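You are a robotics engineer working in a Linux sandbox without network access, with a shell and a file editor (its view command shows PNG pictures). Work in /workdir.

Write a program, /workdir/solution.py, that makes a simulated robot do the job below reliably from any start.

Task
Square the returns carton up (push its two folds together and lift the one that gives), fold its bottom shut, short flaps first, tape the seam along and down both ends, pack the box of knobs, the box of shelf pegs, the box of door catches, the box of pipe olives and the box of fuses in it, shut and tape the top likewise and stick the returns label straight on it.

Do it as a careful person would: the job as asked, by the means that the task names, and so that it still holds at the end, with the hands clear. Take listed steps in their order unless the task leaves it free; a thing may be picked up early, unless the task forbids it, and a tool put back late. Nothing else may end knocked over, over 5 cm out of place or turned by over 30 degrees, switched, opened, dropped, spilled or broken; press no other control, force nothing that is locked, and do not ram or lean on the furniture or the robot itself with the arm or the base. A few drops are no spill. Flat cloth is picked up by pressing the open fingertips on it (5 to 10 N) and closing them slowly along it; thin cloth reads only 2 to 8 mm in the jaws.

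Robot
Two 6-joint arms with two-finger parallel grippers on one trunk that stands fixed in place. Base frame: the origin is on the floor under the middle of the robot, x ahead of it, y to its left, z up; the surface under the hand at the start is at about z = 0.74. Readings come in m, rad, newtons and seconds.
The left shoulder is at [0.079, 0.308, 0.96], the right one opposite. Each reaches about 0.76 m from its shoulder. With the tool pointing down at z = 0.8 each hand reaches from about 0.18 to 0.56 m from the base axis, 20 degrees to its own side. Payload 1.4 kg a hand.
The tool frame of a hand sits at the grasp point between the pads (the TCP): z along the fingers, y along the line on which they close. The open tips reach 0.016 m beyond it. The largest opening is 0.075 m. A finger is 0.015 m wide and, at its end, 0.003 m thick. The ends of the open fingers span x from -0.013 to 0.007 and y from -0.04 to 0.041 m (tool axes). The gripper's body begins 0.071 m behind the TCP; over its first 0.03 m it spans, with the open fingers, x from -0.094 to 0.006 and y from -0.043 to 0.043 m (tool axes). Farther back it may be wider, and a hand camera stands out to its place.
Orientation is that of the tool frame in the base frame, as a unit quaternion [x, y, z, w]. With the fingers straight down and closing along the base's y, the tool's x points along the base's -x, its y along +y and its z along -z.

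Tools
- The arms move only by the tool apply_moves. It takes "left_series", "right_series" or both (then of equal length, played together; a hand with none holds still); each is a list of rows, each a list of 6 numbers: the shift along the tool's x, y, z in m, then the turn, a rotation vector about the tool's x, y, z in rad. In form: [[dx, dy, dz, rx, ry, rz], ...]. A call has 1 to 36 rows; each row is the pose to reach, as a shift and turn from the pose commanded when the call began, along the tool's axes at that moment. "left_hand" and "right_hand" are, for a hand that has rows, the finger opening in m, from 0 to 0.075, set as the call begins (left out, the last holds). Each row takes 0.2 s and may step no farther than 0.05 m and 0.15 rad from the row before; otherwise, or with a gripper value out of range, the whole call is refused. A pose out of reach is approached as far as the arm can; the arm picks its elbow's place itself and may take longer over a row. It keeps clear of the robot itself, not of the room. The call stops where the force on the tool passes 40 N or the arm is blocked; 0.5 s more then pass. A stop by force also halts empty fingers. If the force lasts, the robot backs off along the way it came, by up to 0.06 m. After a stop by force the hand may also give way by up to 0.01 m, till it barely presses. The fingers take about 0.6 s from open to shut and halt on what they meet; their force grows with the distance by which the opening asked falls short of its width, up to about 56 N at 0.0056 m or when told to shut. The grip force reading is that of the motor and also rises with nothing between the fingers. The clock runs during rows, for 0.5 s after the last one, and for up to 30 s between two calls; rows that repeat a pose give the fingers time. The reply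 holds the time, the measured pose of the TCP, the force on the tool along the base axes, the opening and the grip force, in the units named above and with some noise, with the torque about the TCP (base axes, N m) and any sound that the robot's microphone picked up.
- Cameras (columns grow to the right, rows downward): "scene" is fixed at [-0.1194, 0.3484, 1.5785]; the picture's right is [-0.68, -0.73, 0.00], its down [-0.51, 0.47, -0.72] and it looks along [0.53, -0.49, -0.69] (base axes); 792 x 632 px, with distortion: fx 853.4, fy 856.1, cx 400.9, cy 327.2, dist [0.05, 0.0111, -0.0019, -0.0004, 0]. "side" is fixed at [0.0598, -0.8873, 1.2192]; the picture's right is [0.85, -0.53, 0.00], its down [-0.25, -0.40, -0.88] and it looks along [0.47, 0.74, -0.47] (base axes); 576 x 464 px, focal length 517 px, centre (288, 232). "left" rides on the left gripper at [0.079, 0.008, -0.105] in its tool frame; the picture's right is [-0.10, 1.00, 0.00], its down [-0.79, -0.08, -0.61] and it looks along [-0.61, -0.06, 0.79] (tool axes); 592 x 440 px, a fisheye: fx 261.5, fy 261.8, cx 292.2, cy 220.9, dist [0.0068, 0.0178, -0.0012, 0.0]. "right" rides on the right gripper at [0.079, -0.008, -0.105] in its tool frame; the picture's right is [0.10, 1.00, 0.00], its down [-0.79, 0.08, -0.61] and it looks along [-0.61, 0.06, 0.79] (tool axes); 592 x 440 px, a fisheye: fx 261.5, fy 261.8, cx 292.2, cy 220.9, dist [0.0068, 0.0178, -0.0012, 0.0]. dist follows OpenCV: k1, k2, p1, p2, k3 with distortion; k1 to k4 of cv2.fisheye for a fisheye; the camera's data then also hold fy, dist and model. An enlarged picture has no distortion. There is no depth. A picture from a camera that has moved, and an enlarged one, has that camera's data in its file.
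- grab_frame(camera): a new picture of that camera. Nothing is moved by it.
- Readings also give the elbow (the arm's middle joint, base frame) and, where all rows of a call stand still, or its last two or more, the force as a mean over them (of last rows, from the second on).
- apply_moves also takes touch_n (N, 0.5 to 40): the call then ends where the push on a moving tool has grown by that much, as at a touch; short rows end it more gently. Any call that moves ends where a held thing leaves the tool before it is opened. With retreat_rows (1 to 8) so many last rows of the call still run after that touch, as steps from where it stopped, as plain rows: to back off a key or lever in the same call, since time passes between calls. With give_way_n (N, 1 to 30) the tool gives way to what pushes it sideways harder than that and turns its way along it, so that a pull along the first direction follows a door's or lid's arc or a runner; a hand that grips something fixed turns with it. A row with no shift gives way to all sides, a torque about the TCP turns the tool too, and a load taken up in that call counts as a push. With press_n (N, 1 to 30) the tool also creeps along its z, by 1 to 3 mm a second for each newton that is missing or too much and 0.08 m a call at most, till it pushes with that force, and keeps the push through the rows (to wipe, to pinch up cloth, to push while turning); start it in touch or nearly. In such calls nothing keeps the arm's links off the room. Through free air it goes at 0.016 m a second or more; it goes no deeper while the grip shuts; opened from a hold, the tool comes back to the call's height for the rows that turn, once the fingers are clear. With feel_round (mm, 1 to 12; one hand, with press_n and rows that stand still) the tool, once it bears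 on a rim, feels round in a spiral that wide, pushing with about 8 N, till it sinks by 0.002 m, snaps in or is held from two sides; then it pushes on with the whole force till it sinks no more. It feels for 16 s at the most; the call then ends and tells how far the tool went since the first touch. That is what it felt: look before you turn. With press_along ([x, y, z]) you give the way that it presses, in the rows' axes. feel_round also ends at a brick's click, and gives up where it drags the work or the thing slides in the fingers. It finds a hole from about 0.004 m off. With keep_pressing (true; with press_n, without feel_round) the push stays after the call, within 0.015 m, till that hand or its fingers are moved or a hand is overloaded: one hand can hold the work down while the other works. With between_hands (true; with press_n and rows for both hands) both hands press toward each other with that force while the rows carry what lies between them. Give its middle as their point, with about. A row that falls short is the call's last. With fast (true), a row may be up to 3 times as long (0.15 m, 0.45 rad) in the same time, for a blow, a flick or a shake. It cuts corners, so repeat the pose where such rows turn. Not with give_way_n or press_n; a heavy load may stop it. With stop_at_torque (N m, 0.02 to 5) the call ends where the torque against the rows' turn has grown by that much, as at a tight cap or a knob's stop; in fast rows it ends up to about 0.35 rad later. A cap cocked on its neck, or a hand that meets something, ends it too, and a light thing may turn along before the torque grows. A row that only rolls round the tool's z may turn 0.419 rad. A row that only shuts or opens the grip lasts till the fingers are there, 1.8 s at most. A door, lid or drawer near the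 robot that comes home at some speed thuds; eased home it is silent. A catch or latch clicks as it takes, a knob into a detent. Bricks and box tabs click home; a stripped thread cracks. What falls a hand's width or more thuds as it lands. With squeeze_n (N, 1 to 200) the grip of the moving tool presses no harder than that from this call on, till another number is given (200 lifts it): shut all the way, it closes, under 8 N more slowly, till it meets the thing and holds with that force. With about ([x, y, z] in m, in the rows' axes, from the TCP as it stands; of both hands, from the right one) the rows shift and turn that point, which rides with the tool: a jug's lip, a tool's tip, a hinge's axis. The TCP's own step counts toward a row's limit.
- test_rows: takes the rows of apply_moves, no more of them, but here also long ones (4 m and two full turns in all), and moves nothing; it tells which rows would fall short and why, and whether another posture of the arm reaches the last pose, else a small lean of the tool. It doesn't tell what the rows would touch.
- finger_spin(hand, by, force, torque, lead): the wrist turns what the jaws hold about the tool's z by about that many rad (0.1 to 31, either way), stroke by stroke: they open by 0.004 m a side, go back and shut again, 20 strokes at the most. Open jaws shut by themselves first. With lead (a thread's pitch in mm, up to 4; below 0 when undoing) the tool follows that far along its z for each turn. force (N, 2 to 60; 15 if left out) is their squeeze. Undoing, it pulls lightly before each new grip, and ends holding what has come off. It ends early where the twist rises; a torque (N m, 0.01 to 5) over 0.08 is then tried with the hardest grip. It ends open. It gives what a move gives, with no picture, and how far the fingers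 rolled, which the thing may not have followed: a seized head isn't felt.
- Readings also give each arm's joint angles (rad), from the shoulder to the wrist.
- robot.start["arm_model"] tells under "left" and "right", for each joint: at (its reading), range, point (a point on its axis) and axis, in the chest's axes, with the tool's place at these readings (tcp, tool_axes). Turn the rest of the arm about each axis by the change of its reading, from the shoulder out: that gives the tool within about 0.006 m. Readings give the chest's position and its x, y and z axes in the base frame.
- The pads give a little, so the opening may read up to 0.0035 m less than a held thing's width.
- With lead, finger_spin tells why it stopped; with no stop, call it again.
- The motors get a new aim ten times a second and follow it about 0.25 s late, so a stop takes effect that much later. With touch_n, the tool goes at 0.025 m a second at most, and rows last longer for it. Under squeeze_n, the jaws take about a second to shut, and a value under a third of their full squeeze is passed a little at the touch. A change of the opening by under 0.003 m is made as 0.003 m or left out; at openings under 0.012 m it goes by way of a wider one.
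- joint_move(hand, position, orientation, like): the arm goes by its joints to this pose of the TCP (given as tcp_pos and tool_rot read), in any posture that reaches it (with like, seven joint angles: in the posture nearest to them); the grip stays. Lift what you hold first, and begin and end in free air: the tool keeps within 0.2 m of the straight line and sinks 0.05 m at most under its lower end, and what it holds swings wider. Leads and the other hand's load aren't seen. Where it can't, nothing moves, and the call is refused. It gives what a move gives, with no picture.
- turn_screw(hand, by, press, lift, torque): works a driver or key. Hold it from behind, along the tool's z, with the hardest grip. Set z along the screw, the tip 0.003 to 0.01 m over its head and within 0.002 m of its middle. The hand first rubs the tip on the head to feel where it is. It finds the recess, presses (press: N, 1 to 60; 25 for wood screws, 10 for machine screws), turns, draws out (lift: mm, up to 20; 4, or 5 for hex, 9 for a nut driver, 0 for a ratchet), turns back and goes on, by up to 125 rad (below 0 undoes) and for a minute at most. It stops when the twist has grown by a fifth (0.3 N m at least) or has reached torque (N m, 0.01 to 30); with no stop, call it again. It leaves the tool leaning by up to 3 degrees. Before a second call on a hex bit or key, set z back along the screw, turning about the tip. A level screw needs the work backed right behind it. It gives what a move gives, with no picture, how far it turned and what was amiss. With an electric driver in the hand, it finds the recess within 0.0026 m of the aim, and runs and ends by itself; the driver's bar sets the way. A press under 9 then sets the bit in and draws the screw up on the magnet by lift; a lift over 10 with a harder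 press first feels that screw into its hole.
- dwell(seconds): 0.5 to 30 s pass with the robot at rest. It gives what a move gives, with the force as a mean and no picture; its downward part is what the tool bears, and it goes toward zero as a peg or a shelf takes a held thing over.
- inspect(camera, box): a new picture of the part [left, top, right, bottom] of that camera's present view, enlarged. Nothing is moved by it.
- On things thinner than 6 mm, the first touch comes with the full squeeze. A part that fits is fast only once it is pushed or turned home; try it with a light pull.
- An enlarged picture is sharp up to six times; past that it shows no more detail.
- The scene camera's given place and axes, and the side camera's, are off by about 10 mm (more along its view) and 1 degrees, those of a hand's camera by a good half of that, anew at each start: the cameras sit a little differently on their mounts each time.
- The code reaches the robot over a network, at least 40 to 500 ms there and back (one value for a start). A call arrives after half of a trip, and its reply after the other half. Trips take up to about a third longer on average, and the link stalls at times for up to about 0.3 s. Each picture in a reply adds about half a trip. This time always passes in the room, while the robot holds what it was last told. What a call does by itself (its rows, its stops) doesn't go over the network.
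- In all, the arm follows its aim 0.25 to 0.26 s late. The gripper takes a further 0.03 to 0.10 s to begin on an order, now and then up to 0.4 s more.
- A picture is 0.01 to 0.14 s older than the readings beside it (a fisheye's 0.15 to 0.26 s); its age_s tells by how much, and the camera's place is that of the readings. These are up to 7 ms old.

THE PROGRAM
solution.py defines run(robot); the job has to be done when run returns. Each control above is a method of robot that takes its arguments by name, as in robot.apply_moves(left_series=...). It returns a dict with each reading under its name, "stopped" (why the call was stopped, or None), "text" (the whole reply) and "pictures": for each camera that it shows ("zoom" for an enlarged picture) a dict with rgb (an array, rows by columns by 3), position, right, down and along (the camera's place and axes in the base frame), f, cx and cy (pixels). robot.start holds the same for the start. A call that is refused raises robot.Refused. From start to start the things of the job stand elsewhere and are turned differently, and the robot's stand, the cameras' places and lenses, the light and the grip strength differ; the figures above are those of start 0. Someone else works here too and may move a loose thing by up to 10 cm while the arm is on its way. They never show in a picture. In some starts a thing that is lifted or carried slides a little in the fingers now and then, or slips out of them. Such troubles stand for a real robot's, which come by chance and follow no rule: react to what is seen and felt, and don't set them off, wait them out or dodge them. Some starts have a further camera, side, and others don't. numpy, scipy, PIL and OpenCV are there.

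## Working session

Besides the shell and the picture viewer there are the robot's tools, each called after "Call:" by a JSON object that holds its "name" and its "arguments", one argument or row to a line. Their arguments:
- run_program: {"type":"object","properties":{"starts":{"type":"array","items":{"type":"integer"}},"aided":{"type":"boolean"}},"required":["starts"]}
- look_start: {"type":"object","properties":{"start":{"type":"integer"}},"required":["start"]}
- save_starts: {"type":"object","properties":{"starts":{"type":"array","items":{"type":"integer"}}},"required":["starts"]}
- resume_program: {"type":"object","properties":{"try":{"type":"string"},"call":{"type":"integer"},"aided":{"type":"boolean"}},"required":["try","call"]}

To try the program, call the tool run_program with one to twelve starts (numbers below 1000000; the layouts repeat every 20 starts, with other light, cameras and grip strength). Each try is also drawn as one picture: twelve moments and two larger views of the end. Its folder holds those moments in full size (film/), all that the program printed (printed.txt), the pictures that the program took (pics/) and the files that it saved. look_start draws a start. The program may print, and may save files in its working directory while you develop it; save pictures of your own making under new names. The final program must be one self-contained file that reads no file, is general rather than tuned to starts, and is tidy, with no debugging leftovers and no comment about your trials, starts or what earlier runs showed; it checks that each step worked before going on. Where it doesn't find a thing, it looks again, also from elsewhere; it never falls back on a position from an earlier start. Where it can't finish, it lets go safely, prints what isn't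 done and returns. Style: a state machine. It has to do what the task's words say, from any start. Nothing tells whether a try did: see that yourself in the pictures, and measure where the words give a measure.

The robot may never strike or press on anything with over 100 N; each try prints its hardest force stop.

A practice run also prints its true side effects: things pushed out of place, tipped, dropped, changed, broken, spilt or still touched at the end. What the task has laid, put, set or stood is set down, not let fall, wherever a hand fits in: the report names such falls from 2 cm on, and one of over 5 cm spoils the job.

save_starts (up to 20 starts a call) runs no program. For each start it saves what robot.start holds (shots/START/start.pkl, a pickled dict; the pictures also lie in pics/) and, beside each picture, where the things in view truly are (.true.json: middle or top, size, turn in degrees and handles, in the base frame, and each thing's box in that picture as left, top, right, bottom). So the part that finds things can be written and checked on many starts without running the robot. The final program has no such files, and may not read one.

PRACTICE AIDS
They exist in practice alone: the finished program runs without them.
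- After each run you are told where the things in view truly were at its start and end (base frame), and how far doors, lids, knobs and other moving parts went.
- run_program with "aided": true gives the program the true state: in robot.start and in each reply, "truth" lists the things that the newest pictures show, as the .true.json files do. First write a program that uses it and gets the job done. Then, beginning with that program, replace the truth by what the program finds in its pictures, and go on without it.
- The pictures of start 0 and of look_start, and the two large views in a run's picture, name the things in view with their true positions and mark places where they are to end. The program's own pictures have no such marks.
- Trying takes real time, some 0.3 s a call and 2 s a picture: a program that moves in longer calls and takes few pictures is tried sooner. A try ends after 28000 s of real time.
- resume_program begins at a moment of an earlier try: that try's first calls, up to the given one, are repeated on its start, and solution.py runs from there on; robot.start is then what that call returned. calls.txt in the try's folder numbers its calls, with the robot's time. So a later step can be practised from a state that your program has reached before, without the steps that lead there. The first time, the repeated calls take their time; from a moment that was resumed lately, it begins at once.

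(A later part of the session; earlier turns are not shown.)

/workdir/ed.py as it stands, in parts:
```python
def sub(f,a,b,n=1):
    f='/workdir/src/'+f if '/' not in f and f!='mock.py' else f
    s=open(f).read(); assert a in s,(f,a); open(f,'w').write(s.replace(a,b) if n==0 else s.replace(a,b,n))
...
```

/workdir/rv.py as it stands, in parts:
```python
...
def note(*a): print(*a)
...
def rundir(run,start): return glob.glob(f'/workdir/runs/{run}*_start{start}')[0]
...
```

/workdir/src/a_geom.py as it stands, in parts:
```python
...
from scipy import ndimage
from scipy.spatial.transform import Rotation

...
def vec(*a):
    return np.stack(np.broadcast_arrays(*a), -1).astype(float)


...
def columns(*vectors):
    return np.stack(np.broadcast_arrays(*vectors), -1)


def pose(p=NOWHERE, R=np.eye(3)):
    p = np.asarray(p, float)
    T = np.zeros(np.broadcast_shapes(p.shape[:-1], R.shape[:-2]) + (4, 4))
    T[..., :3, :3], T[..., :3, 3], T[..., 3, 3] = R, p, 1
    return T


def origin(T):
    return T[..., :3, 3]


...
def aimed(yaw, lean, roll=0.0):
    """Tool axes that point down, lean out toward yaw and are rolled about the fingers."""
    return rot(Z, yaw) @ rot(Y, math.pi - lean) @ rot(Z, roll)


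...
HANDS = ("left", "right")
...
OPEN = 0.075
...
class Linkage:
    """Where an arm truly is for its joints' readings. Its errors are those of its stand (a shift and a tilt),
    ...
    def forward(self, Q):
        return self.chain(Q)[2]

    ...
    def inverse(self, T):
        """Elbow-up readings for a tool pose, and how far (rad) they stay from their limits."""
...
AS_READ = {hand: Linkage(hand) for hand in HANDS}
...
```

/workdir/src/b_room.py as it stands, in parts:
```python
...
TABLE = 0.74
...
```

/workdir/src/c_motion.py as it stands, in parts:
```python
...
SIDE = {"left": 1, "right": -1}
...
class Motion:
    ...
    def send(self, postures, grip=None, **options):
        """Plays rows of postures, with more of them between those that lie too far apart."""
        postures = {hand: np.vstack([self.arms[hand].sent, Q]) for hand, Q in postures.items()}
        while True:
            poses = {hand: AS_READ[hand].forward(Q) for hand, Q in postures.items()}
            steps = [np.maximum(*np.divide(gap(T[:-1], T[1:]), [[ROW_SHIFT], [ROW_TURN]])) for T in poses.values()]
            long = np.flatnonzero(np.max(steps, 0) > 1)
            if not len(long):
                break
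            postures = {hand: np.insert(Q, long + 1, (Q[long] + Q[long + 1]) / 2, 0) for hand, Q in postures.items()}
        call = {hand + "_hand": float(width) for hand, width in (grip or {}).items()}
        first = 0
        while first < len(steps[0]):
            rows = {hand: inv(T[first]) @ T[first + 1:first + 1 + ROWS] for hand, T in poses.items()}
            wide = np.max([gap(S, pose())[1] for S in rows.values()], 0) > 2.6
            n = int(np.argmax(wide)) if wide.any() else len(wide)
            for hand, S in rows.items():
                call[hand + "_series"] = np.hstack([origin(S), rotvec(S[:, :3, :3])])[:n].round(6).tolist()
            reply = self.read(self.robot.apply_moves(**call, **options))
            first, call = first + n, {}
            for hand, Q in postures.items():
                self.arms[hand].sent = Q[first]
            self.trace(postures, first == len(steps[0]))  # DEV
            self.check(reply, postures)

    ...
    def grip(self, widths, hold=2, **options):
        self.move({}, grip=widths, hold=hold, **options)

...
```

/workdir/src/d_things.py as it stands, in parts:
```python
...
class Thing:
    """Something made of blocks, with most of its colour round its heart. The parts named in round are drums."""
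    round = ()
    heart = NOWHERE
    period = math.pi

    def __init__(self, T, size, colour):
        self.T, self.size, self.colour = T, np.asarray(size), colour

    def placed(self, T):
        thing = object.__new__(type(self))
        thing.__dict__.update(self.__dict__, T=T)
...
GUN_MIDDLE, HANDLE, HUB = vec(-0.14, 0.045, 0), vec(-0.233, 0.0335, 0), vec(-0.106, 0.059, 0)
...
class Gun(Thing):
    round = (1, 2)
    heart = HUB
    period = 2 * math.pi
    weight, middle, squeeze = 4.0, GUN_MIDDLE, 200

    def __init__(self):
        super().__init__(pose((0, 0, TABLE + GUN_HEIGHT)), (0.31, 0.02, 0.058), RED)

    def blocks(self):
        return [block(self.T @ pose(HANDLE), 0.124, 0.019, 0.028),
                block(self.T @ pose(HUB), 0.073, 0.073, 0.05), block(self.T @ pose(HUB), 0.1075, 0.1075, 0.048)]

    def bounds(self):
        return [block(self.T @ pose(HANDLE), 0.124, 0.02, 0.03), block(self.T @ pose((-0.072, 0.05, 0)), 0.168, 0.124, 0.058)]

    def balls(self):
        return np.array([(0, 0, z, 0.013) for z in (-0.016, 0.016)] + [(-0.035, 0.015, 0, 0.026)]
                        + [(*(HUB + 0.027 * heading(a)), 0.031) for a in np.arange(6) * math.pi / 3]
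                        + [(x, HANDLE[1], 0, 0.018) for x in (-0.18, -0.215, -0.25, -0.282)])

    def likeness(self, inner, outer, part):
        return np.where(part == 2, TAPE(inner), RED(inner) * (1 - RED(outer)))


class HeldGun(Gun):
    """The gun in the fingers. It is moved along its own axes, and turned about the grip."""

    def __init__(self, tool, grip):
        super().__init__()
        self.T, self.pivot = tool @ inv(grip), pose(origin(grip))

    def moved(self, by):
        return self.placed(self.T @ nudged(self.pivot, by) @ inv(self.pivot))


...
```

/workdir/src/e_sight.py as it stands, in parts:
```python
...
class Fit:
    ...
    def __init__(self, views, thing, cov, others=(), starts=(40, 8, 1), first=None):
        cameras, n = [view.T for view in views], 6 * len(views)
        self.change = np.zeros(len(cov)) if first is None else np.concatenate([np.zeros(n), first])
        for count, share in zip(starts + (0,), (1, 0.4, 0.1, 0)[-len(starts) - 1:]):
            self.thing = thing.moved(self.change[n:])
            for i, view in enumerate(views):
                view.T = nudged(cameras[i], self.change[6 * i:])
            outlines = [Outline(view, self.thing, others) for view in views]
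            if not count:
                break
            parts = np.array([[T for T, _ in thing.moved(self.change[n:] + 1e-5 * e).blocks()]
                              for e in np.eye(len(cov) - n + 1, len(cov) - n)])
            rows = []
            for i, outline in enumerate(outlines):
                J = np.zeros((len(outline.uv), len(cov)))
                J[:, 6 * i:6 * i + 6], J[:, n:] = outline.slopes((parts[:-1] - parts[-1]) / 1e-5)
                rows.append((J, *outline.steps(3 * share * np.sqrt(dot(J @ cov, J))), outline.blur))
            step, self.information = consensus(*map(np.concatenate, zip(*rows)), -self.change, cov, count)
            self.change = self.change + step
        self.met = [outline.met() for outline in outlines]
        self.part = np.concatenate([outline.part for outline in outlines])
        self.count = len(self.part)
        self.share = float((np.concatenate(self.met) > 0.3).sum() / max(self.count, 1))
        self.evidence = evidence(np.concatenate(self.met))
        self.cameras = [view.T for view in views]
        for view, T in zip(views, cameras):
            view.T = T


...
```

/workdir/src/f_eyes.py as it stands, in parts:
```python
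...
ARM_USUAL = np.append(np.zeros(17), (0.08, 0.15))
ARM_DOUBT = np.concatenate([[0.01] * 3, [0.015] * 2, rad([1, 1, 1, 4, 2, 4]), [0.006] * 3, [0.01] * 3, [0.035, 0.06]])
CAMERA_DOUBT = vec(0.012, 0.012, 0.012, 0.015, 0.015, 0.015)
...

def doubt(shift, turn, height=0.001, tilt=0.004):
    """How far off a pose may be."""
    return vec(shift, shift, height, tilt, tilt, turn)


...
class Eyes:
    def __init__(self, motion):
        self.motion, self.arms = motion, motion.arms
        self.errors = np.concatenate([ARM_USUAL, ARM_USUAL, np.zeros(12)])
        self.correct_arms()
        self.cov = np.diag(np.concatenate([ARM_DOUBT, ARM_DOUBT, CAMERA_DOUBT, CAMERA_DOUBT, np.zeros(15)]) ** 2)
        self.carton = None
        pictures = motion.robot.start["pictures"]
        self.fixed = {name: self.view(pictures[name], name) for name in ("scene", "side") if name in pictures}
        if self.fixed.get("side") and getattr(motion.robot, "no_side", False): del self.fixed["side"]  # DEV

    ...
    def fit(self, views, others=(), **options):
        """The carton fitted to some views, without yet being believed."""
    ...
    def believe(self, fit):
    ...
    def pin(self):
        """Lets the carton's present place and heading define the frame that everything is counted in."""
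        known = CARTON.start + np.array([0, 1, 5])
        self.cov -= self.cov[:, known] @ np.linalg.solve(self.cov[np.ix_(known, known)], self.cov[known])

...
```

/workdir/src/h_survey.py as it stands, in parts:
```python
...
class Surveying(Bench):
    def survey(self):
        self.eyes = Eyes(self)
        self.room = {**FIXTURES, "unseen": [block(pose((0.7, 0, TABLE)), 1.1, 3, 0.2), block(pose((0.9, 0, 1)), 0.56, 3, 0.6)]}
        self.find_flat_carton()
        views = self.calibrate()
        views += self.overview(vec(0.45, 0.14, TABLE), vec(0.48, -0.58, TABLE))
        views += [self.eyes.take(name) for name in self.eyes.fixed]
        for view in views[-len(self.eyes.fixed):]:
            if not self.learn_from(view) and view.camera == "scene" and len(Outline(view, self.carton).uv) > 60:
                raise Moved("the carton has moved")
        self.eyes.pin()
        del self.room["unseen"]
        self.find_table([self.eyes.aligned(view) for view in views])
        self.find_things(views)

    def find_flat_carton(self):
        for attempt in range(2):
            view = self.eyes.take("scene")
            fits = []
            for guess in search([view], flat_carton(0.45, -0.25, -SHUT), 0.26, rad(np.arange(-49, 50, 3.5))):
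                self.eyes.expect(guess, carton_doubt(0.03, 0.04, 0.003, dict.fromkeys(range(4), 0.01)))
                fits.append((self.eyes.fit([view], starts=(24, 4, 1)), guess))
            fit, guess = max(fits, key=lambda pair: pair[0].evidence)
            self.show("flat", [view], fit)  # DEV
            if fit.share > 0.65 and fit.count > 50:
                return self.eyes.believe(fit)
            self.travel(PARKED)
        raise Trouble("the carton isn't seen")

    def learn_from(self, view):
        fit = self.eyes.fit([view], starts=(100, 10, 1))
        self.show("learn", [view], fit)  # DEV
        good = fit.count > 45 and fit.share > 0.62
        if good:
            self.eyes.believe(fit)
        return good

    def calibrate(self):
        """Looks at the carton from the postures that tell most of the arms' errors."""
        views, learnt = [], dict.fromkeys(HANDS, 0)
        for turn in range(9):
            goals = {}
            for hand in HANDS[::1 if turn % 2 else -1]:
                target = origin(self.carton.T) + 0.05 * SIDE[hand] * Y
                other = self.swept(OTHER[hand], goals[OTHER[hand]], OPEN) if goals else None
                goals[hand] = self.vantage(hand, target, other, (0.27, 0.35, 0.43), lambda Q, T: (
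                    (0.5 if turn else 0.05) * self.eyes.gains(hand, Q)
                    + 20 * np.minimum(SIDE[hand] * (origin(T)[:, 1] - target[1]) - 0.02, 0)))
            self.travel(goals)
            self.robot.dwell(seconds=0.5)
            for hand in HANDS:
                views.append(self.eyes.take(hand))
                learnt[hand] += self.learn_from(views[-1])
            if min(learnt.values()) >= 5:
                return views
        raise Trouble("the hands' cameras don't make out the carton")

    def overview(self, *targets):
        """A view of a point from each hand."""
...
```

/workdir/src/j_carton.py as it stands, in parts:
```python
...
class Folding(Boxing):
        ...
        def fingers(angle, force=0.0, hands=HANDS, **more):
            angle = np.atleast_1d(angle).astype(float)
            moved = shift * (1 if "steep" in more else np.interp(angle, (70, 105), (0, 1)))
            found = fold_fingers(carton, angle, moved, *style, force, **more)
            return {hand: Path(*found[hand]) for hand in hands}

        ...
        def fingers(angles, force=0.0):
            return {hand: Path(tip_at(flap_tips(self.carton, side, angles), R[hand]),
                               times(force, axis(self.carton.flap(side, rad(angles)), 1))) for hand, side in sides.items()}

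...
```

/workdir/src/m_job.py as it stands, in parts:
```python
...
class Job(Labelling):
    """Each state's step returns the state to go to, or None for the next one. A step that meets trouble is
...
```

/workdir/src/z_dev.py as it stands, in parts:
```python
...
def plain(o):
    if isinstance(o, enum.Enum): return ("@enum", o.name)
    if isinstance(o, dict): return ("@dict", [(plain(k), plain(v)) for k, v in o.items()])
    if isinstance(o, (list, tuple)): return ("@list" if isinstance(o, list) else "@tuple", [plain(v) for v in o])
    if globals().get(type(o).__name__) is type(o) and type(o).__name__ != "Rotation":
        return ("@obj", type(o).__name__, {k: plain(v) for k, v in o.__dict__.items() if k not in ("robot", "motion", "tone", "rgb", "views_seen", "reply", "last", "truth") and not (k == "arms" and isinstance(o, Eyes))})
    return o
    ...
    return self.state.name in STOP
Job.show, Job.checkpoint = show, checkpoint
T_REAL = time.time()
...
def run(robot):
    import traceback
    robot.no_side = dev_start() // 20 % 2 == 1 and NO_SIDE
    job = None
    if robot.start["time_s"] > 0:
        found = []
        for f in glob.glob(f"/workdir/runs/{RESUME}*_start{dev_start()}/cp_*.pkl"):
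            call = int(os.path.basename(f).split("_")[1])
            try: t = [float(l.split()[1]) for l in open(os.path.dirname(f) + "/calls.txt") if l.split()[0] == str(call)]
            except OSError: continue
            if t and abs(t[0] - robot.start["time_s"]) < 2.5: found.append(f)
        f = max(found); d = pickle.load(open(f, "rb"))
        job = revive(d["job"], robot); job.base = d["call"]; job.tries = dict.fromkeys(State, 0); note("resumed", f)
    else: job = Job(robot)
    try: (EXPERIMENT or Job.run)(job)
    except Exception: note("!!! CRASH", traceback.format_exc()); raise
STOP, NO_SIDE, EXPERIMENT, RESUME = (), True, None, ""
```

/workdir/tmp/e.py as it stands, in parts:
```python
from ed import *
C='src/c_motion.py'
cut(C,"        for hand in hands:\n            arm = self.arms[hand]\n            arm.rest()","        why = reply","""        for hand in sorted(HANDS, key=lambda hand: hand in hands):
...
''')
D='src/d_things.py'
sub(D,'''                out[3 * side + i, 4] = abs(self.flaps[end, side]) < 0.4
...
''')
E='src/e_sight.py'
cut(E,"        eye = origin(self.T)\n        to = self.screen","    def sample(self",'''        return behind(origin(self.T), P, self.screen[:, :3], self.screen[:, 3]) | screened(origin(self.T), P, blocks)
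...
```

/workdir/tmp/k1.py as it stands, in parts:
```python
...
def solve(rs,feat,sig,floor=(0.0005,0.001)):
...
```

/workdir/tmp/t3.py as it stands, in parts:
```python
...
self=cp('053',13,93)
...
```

```bash
cd /workdir && for s in 9 36; do echo "--- $s"; grep -E "^===|!!!|see (locate|find|confirm tape)|^table|^card" runs/059_start$s/trace.txt | cut -c1-170 | head -50; done; ls runs/059_start9/see | head -60 | tr '\n' ' '
```

```text
--- 9
=== SURVEY call 0 t=0.0 real 0
!!! TROUBLE SURVEY the hands' cameras don't make out the carton
!!! in recovery ease_off 0.0751 is not a number from 0 to 0.075
=== SURVEY call 40 t=43.1 real 120
card [ 0.784 -0.245  0.74 ] -2.0
table [[0.295, 0.9], [-0.815, 0.13]]
  see locate tape gun [69] le+ri+le+ri+le+ri+le+ri+le+ri+le+ri+sc+si share 0.90 n 188 0.84/0.88/0.96 p [ 0.593 -0.535  0.766] yaw 21.1 TRUE [0.571, -0.529, 0.769] 21.0 0
  see locate knobs [69] le+ri+le+ri+le+ri+le+ri+le+ri+le+ri+sc+si share 0.98 n 114 1.00/0.97/0.97 p [0.467 0.017 0.756] yaw 101.6 TRUE [0.452, 0.019, 0.758] 102.0 0
  see locate shelf pegs [69] le+ri+le+ri+le+ri+le+ri+le+ri+le+ri+sc+si share 0.75 n 72 1.00/0.50/0.75 p [0.384 0.149 0.755] yaw 1.1 TRUE [0.37, 0.151, 0.755] 1.0 0
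  see locate door catches: nothing
  see locate pipe olives [69] le+ri+le+ri+le+ri+le+ri+le+ri+le+ri+sc+si share 0.71 n 78 0.81/0.65/0.65 p [ 0.719 -0.035  0.757] yaw 88.6 TRUE [0.707, -0.035, 0.756] 94.0 
  see locate fuses [69] le+ri+le+ri+le+ri+le+ri+le+ri+le+ri+sc+si share 0.65 n 66 0.82/0.45/0.68 p [0.636 0.041 0.754] yaw 8.6 TRUE [0.623, 0.043, 0.754] -170.0 0
  see locate label: nothing
  see find door catches: nothing
  see find door catches: nothing
  see find door catches: nothing
  see find door catches [88] sc+si+le+ri share 0.46 n 52 0.60/0.50/0.17 p [ 0.79  -0.385  0.758] yaw 88.0 TRUE [0.395, 0.24, 0.757] 126.0 0
  see find label: nothing
  see find label: nothing
  see find label: nothing
  see find label: nothing
!!! TROUBLE SURVEY the label can't be found
!!! in recovery ease_off 0.0751 is not a number from 0 to 0.075
=== SURVEY call 109 t=126.3 real 349
card [ 0.782 -0.235  0.74 ] -4.0
table [[0.295, 0.9], [-0.815, 0.365]]
  see locate tape gun [136] le+ri+le+ri+le+ri+le+ri+le+ri+le+ri+sc+si share 0.92 n 194 0.95/0.91/0.89 p [ 0.589 -0.533  0.768] yaw 21.2 TRUE [0.571, -0.529, 0.769] 21.0 0
  see locate knobs [136] le+ri+le+ri+le+ri+le+ri+le+ri+le+ri+sc+si share 0.97 n 66 1.00/0.95/0.96 p [0.466 0.019 0.756] yaw 101.5 TRUE [0.452, 0.019, 0.758] 102.0 0
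  see locate shelf pegs [136] le+ri+le+ri+le+ri+le+ri+le+ri+le+ri+sc+si share 0.76 n 72 1.00/0.46/0.83 p [0.384 0.152 0.754] yaw 1.6 TRUE [0.37, 0.151, 0.755] 1.0 0
  see locate door catches [136] le+ri+le+ri+le+ri+le+ri+le+ri+le+ri+sc+si share 0.67 n 73 0.67/0.78/0.50 p [0.408 0.239 0.756] yaw 127.3 TRUE [0.395, 0.24, 0.757] 126.0 0
  see locate pipe olives [136] le+ri+le+ri+le+ri+le+ri+le+ri+le+ri+sc+si share 0.69 n 78 0.81/0.58/0.69 p [ 0.722 -0.034  0.754] yaw 95.5 TRUE [0.707, -0.035, 0.756] 94.0
  see locate fuses [136] le+ri+le+ri+le+ri+le+ri+le+ri+le+ri+sc+si share 0.77 n 66 0.86/0.82/0.64 p [0.636 0.044 0.753] yaw 11.0 TRUE [0.623, 0.043, 0.754] -170.0 0
  see locate label [136] le+ri+le+ri+le+ri+le+ri+le+ri+le+ri+sc+si share 0.82 n 65 0.90/1.00/0.50 p [0.578 0.215 0.815] yaw -4.7 TRUE [0.567, 0.215, 0.815] -95.0 0
=== CLEAR call 136 t=157.0 real 432
!!! TROUBLE CLEAR there is no way to move the pipe olives aside
!!! in recovery ease_off left hand out of reach, approached as far as the arm can
=== CLEAR call 206 t=253.3 real 685
!!! TROUBLE CLEAR there is no way to move the pipe olives aside
=== CLEAR call 213 t=263.5 real 717
!!! TROUBLE CLEAR there is no way to move the pipe olives aside
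--- 36
=== SURVEY call 0 t=0.0 real 0
card [ 0.717 -0.167  0.74 ] -3.0
table [[0.225, 0.9], [-0.865, 0.315]]
  see locate tape gun [27] le+ri+le+ri+le+ri+le+ri+le+ri+le+ri+sc share 0.66 n 175 0.76/0.21/0.95 p [ 0.438 -0.643  0.767] yaw 21.5 TRUE [0.436, -0.627, 0.769] 3.0 0
  see locate knobs [27] le+ri+le+ri+le+ri+le+ri+le+ri+le+ri+sc share 0.86 n 108 0.86/0.86/0.86 p [0.418 0.018 0.756] yaw 142.9 TRUE [0.422, 0.018, 0.758] -36.0 0
  see locate shelf pegs: nothing
  see locate door catches [27] le+ri+le+ri+le+ri+le+ri+le+ri+le+ri+sc share 0.46 n 70 0.70/0.30/0.25 p [0.382 0.165 0.756] yaw 67.3 TRUE [0.384, 0.164, 0.757] 68.0 0
  see locate pipe olives [27] le+ri+le+ri+le+ri+le+ri+le+ri+le+ri+sc share 0.97 n 71 0.96/0.96/1.00 p [0.324 0.007 0.755] yaw 113.1 TRUE [0.327, 0.005, 0.756] 114.0 0
  see locate fuses [27] le+ri+le+ri+le+ri+le+ri+le+ri+le+ri+sc share 0.62 n 66 0.77/0.77/0.32 p [ 0.583 -0.032  0.754] yaw 23.9 TRUE [0.588, -0.029, 0.754] -154.0 0
  see locate label [27] le+ri+le+ri+le+ri+le+ri+le+ri+le+ri+sc share 0.90 n 72 1.00/1.00/0.36 p [0.574 0.115 0.815] yaw 13.1 TRUE [0.578, 0.118, 0.815] -76.0 0
  see find shelf pegs: nothing
  see find shelf pegs [34] sc+le+ri share 0.58 n 24 0.58/-/- p [0.262 0.216 0.755] yaw 78.6 TRUE [0.294, 0.18, 0.755] 54.0 0
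=== CLEAR call 34 t=48.5 real 146
=== SQUARE call 88 t=131.8 real 358
=== STAND call 108 t=177.1 real 485
=== BOTTOM_SHORT call 124 t=208.6 real 581
=== BOTTOM_LONG call 196 t=307.8 real 903
=== BOTTOM_TAPE call 237 t=374.3 real 1209
  see confirm tape gun [257] sc+ri share 0.49 n 181 0.61/0.28 p [ 0.436 -0.644  0.768] yaw 21.6 TRUE [0.436, -0.627, 0.769] 3.0 0
!!! TROUBLE BOTTOM_TAPE the right hand doesn't get down round the tape gun
=== BOTTOM_TAPE call 269 t=423.7 real 1364
  see confirm tape gun [275] sc+ri share 0.47 n 177 0.60/0.28 p [ 0.446 -0.643  0.769] yaw 19.8 TRUE [0.447, -0.626, 0.769] 3.0 0
!!! TROUBLE BOTTOM_TAPE the right hand doesn't get down round the tape gun
=== BOTTOM_TAPE call 287 t=444.3 real 1438
  see confirm tape gun [293] sc+ri share 0.48 n 177 0.60/0.29 p [ 0.455 -0.641  0.769] yaw 17.2 TRUE [0.457, -0.627, 0.769] 4.0 0
!!! TROUBLE BOTTOM_TAPE the right hand doesn't get down round the tape gun
0001_000_flat.jpg 0001_000_flat.pkl 0004_002_learn.jpg 0004_002_learn.pkl 0005_004_learn.jpg 0005_004_learn.pkl 0009_006_learn.jpg 0009_006_learn.pkl 0010_008_learn.jpg 0010_008_learn.pkl 0013_010_learn.jpg 0013_010_learn.pkl 0014_012_learn.jpg 0014_012_learn.pkl 0017_014_learn.jpg 0017_014_learn.pkl 0018_016_learn.jpg 0018_016_learn.pkl 0021_018_learn.jpg 0021_018_learn.pkl 0022_020_learn.jpg 0022_020_learn.pkl 0025_022_learn.jpg 0025_022_learn.pkl 0026_024_learn.jpg 0026_024_learn.pkl 0029_026_learn.jpg 0029_026_learn.pkl 0030_028_learn.jpg 0030_028_learn.pkl 0033_030_learn.jpg 0033_030_learn.pkl 0034_032_learn.jpg 0034_032_learn.pkl 0037_034_learn.jpg 0037_034_learn.pkl 0038_036_learn.jpg 0038_036_learn.pkl 0041_038_flat.jpg 0041_038_flat.pkl 0044_040_learn.jpg 0044_040_learn.pkl 0045_042_learn.jpg 0045_042_learn.pkl 0049_044_learn.jpg 0049_044_learn.pkl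 0050_046_learn.jpg 0050_046_learn.pkl 0054_048_learn.jpg 0054_048_learn.pkl 0055_050_learn.jpg 0055_050_learn.pkl 0058_052_learn.jpg 0058_052_learn.pkl 0059_054_learn.jpg 0059_054_learn.pkl 0063_056_learn.jpg 0063_056_learn.pkl 0064_058_learn.jpg 0064_058_learn.pkl 
```

```bash
cd /workdir && ls runs/059_start36/see | grep -E "locate|find" | tr '\n' ' '; cat > tmp/v.py <<'E'
from rv import *
d=rundir('059',36)
fs=sorted(glob.glob(d+'/see/0027_*locate_door*.jpg')+glob.glob(d+'/see/0027_*locate_tape*.jpg')+glob.glob(d+'/see/*find_shelf*.jpg'))
ims=[cv2.imread(f)[:,:,::-1] for f in fs]
ims=[np.pad(i,((0,0),(0,max(0,1584-i.shape[1])),(0,0)))[:,:1584] for i in ims]
cv2.imwrite('tmp/a.png',np.vstack(ims)[:,:,::-1])
E
./py tmp/v.py
```

```text
0027_028_locate_tape_gun.jpg 0027_029_locate_knobs.jpg 0027_030_locate_door_catches.jpg 0027_031_locate_pipe_olives.jpg 0027_032_locate_fuses.jpg 0027_033_locate_label.jpg 0034_034_find_shelf_pegs.jpg 0034_034_find_shelf_pegs.pkl 
```

View /workdir/tmp/a.png

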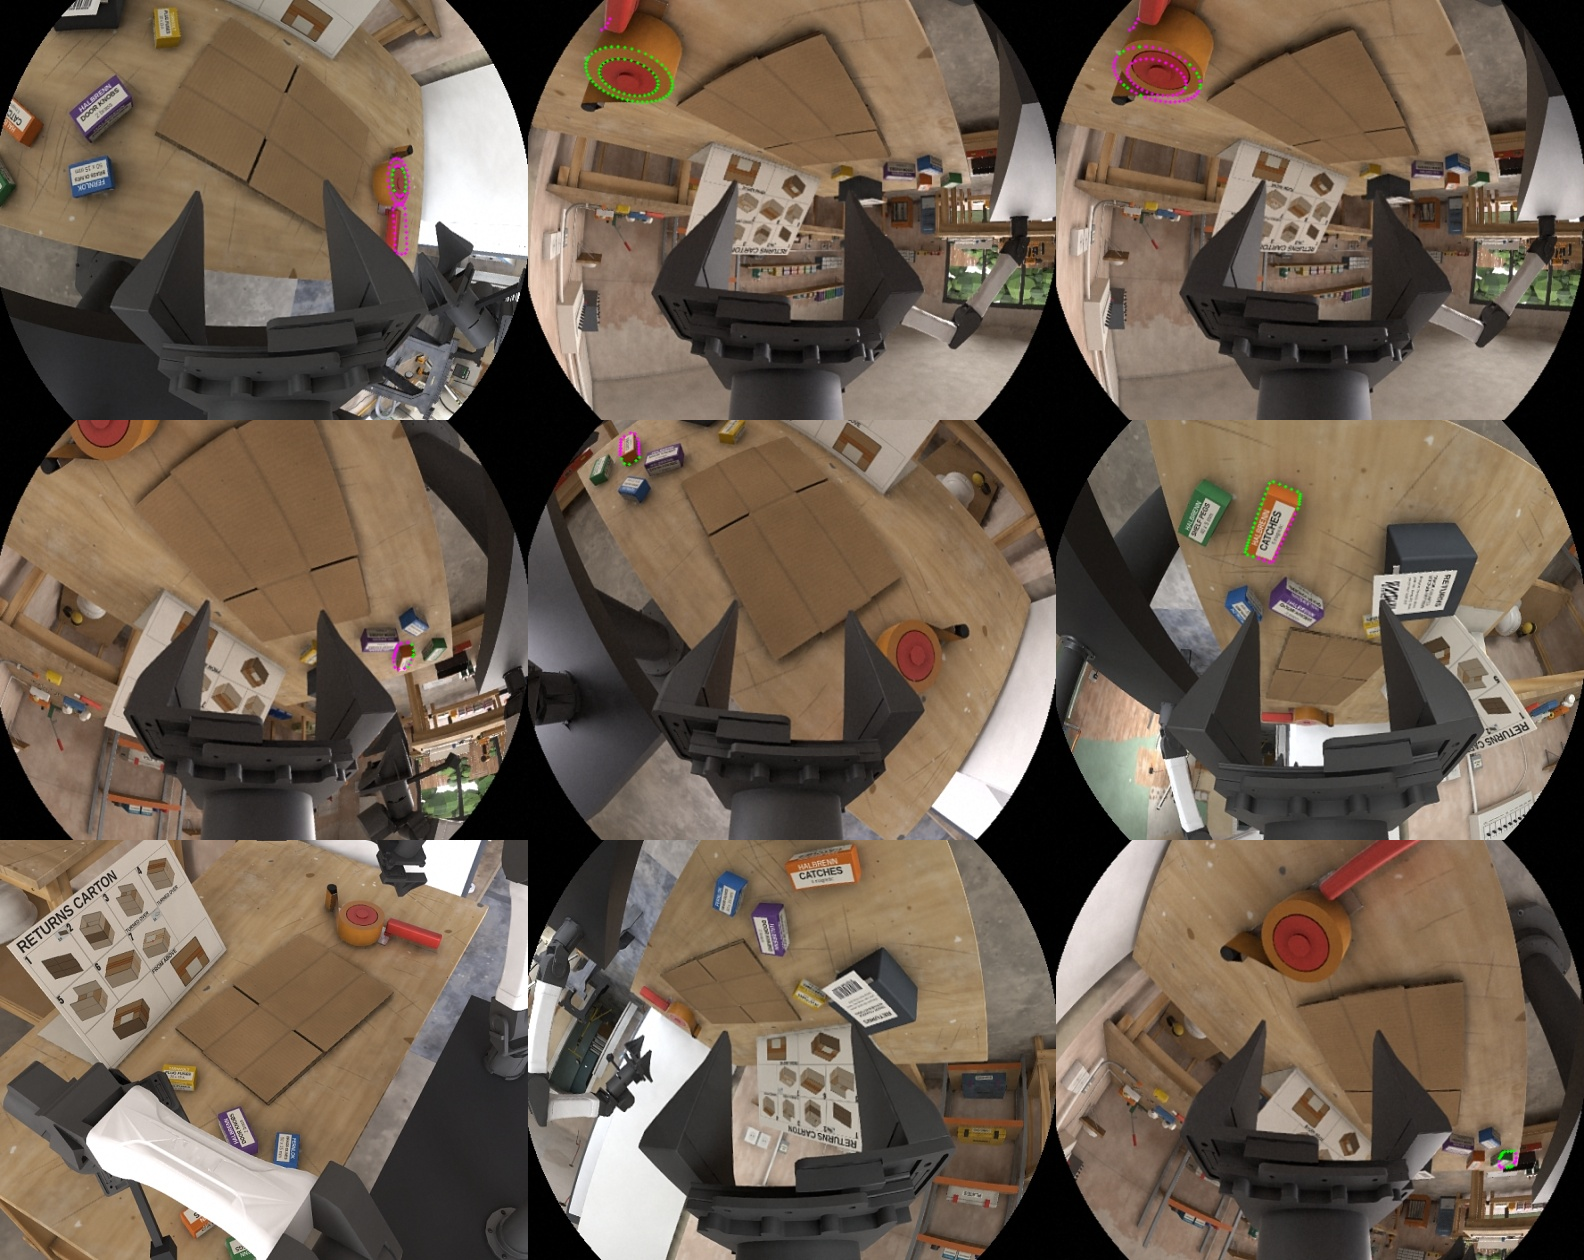

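```bash
cd /workdir && cp -r src bak/src_2100 && cat > tmp/e1.py <<'E'
from ed import *
sub('src/c_motion.py','call = {hand + "_hand": float(width) for','call = {hand + "_hand": float(np.clip(width, 0, OPEN)) for')
sub('src/d_things.py','''    """Something made of blocks, with most of its colour round its heart. The parts named in round are drums."""
    round = ()
''','''    """Something made of blocks, with most of its colour round its heart. The parts named in round are drums;
    those named in telling have to be seen."""
    round = telling = ()
''')
sub('src/d_things.py','''    round = (1, 2)
    heart = HUB''','''    round, telling = (1, 2), (0,)
    heart = HUB''')
sub('src/d_things.py','''    """The gun in the fingers. It is moved along its own axes, and turned about the grip."""
''','''    """The gun in the fingers. It is moved along its own axes, and turned about the grip."""
    telling = ()
''')
sub('src/e_sight.py','''        self.share = float((np.concatenate(self.met) > 0.3).sum() / max(self.count, 1))
''','''        hit = np.concatenate(self.met) > 0.3
        self.share = min([hit.sum() / max(self.count, 1)]
                         + [0.25 + hit[self.part == part].sum() / (2 + np.sum(self.part == part)) for part in thing.telling])
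''')
sub('src/f_eyes.py','ARM_DOUBT = np.concatenate([[0.01] * 3,','ARM_DOUBT = np.concatenate([[0.025, 0.025, 0.012],')
sub('src/f_eyes.py','''def doubt(shift''','''def arm_covariance(hand):
    """An arm's errors turn its tool by some degrees, but where it works they shift it by only some millimetres."""
    Q = AS_READ[hand].inverse(pose((0.36, 0.3 * SIDE[hand], 0.88), aimed(0, 0)))[0]
    H = columns(*(origin(Linkage(hand, 1e-5 * e).forward(Q) - AS_READ[hand].forward(Q)) / 1e-5 for e in np.eye(19)))
    cov = np.diag(ARM_DOUBT ** 2)
    return cov - cov @ H.T @ np.linalg.solve(H @ cov @ H.T + 0.005 ** 2 * np.eye(3), H @ cov)


def doubt(shift''')
sub('src/f_eyes.py','self.cov = np.diag(np.concatenate([ARM_DOUBT, ARM_DOUBT, CAMERA_DOUBT, CAMERA_DOUBT, np.zeros(15)]) ** 2)',
 'self.cov = block_diag(*map(arm_covariance, HANDS), *[np.diag(CAMERA_DOUBT ** 2)] * 2, np.zeros((15, 15)))')
sub('src/a_geom.py','from scipy.spatial','from scipy.linalg import block_diag\nfrom scipy.spatial')
sub('src/h_survey.py','''        views += self.overview(vec(0.45, 0.14, TABLE), vec(0.48, -0.58, TABLE))
''','''        views += self.overview(vec(0.58, 0.05, TABLE), vec(0.52, -0.56, TABLE))
        views += self.overview(vec(0.38, 0.16, TABLE), vec(0.42, -0.64, TABLE))
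''')
sub('src/h_survey.py','''        self.find_flat_carton()
        views = self.calibrate()
''','''        views = [self.find_flat_carton()]
        views += self.calibrate()
''')
sub('src/h_survey.py','''                return self.eyes.believe(fit)
''','''                self.eyes.believe(fit)
                return view
''')
sub('src/h_survey.py','''        self.eyes.pin()
''','''        self.dump(views)  # DEV
        self.eyes.pin()
''')
sub('src/h_survey.py','''    def learn_from(self, view):
''','''    def learn_from(self, view, least=0.62):
''')
sub('src/h_survey.py','fit.count > 45 and fit.share > 0.62','fit.count > 45 and fit.share > least')
sub('src/h_survey.py','learnt[hand] += self.learn_from(views[-1])','learnt[hand] += self.learn_from(views[-1], 0.62 if learnt[hand] > 1 else 0.74)')
sub('src/z_dev.py','Job.show, Job.checkpoint = show, checkpoint','''def dump(self, views):
    with open("survey.pkl", "wb") as f:
        pickle.dump({"job": plain(self), "views": plain(views), "images": [cv2.imencode(".jpg", v.rgb, [cv2.IMWRITE_JPEG_QUALITY, 97, cv2.IMWRITE_JPEG_SAMPLING_FACTOR, cv2.IMWRITE_JPEG_SAMPLING_FACTOR_444])[1] for v in views]}, f)
    if DUMP_ONLY: raise SystemExit
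Job.show, Job.checkpoint, Job.dump = show, checkpoint, dump''')
sub('src/z_dev.py','    except Exception: note("!!! CRASH"','    except SystemExit: pass\n    except Exception: note("!!! CRASH"')
sub('src/z_dev.py','STOP, NO_SIDE, EXPERIMENT, RESUME = (), True, None, ""','STOP, NO_SIDE, EXPERIMENT, RESUME, DUMP_ONLY = (), True, None, "", False')
E
./py tmp/e1.py && ./mk.sh 'DUMP_ONLY=True' 'NO_SIDE=False' 'TRIES=2' && cat > tmp/t.py <<'E'
from rv import *
print(np.sqrt(np.diag(arm_covariance('left'))).round(4))
E
./py tmp/t.py
```

```text
[0.0149 0.0092 0.0075 0.015  0.0143 0.0171 0.0165 0.0167 0.0575 0.0341 0.0694 0.006  0.006  0.006  0.01   0.01   0.01   0.0349 0.06  ]
```

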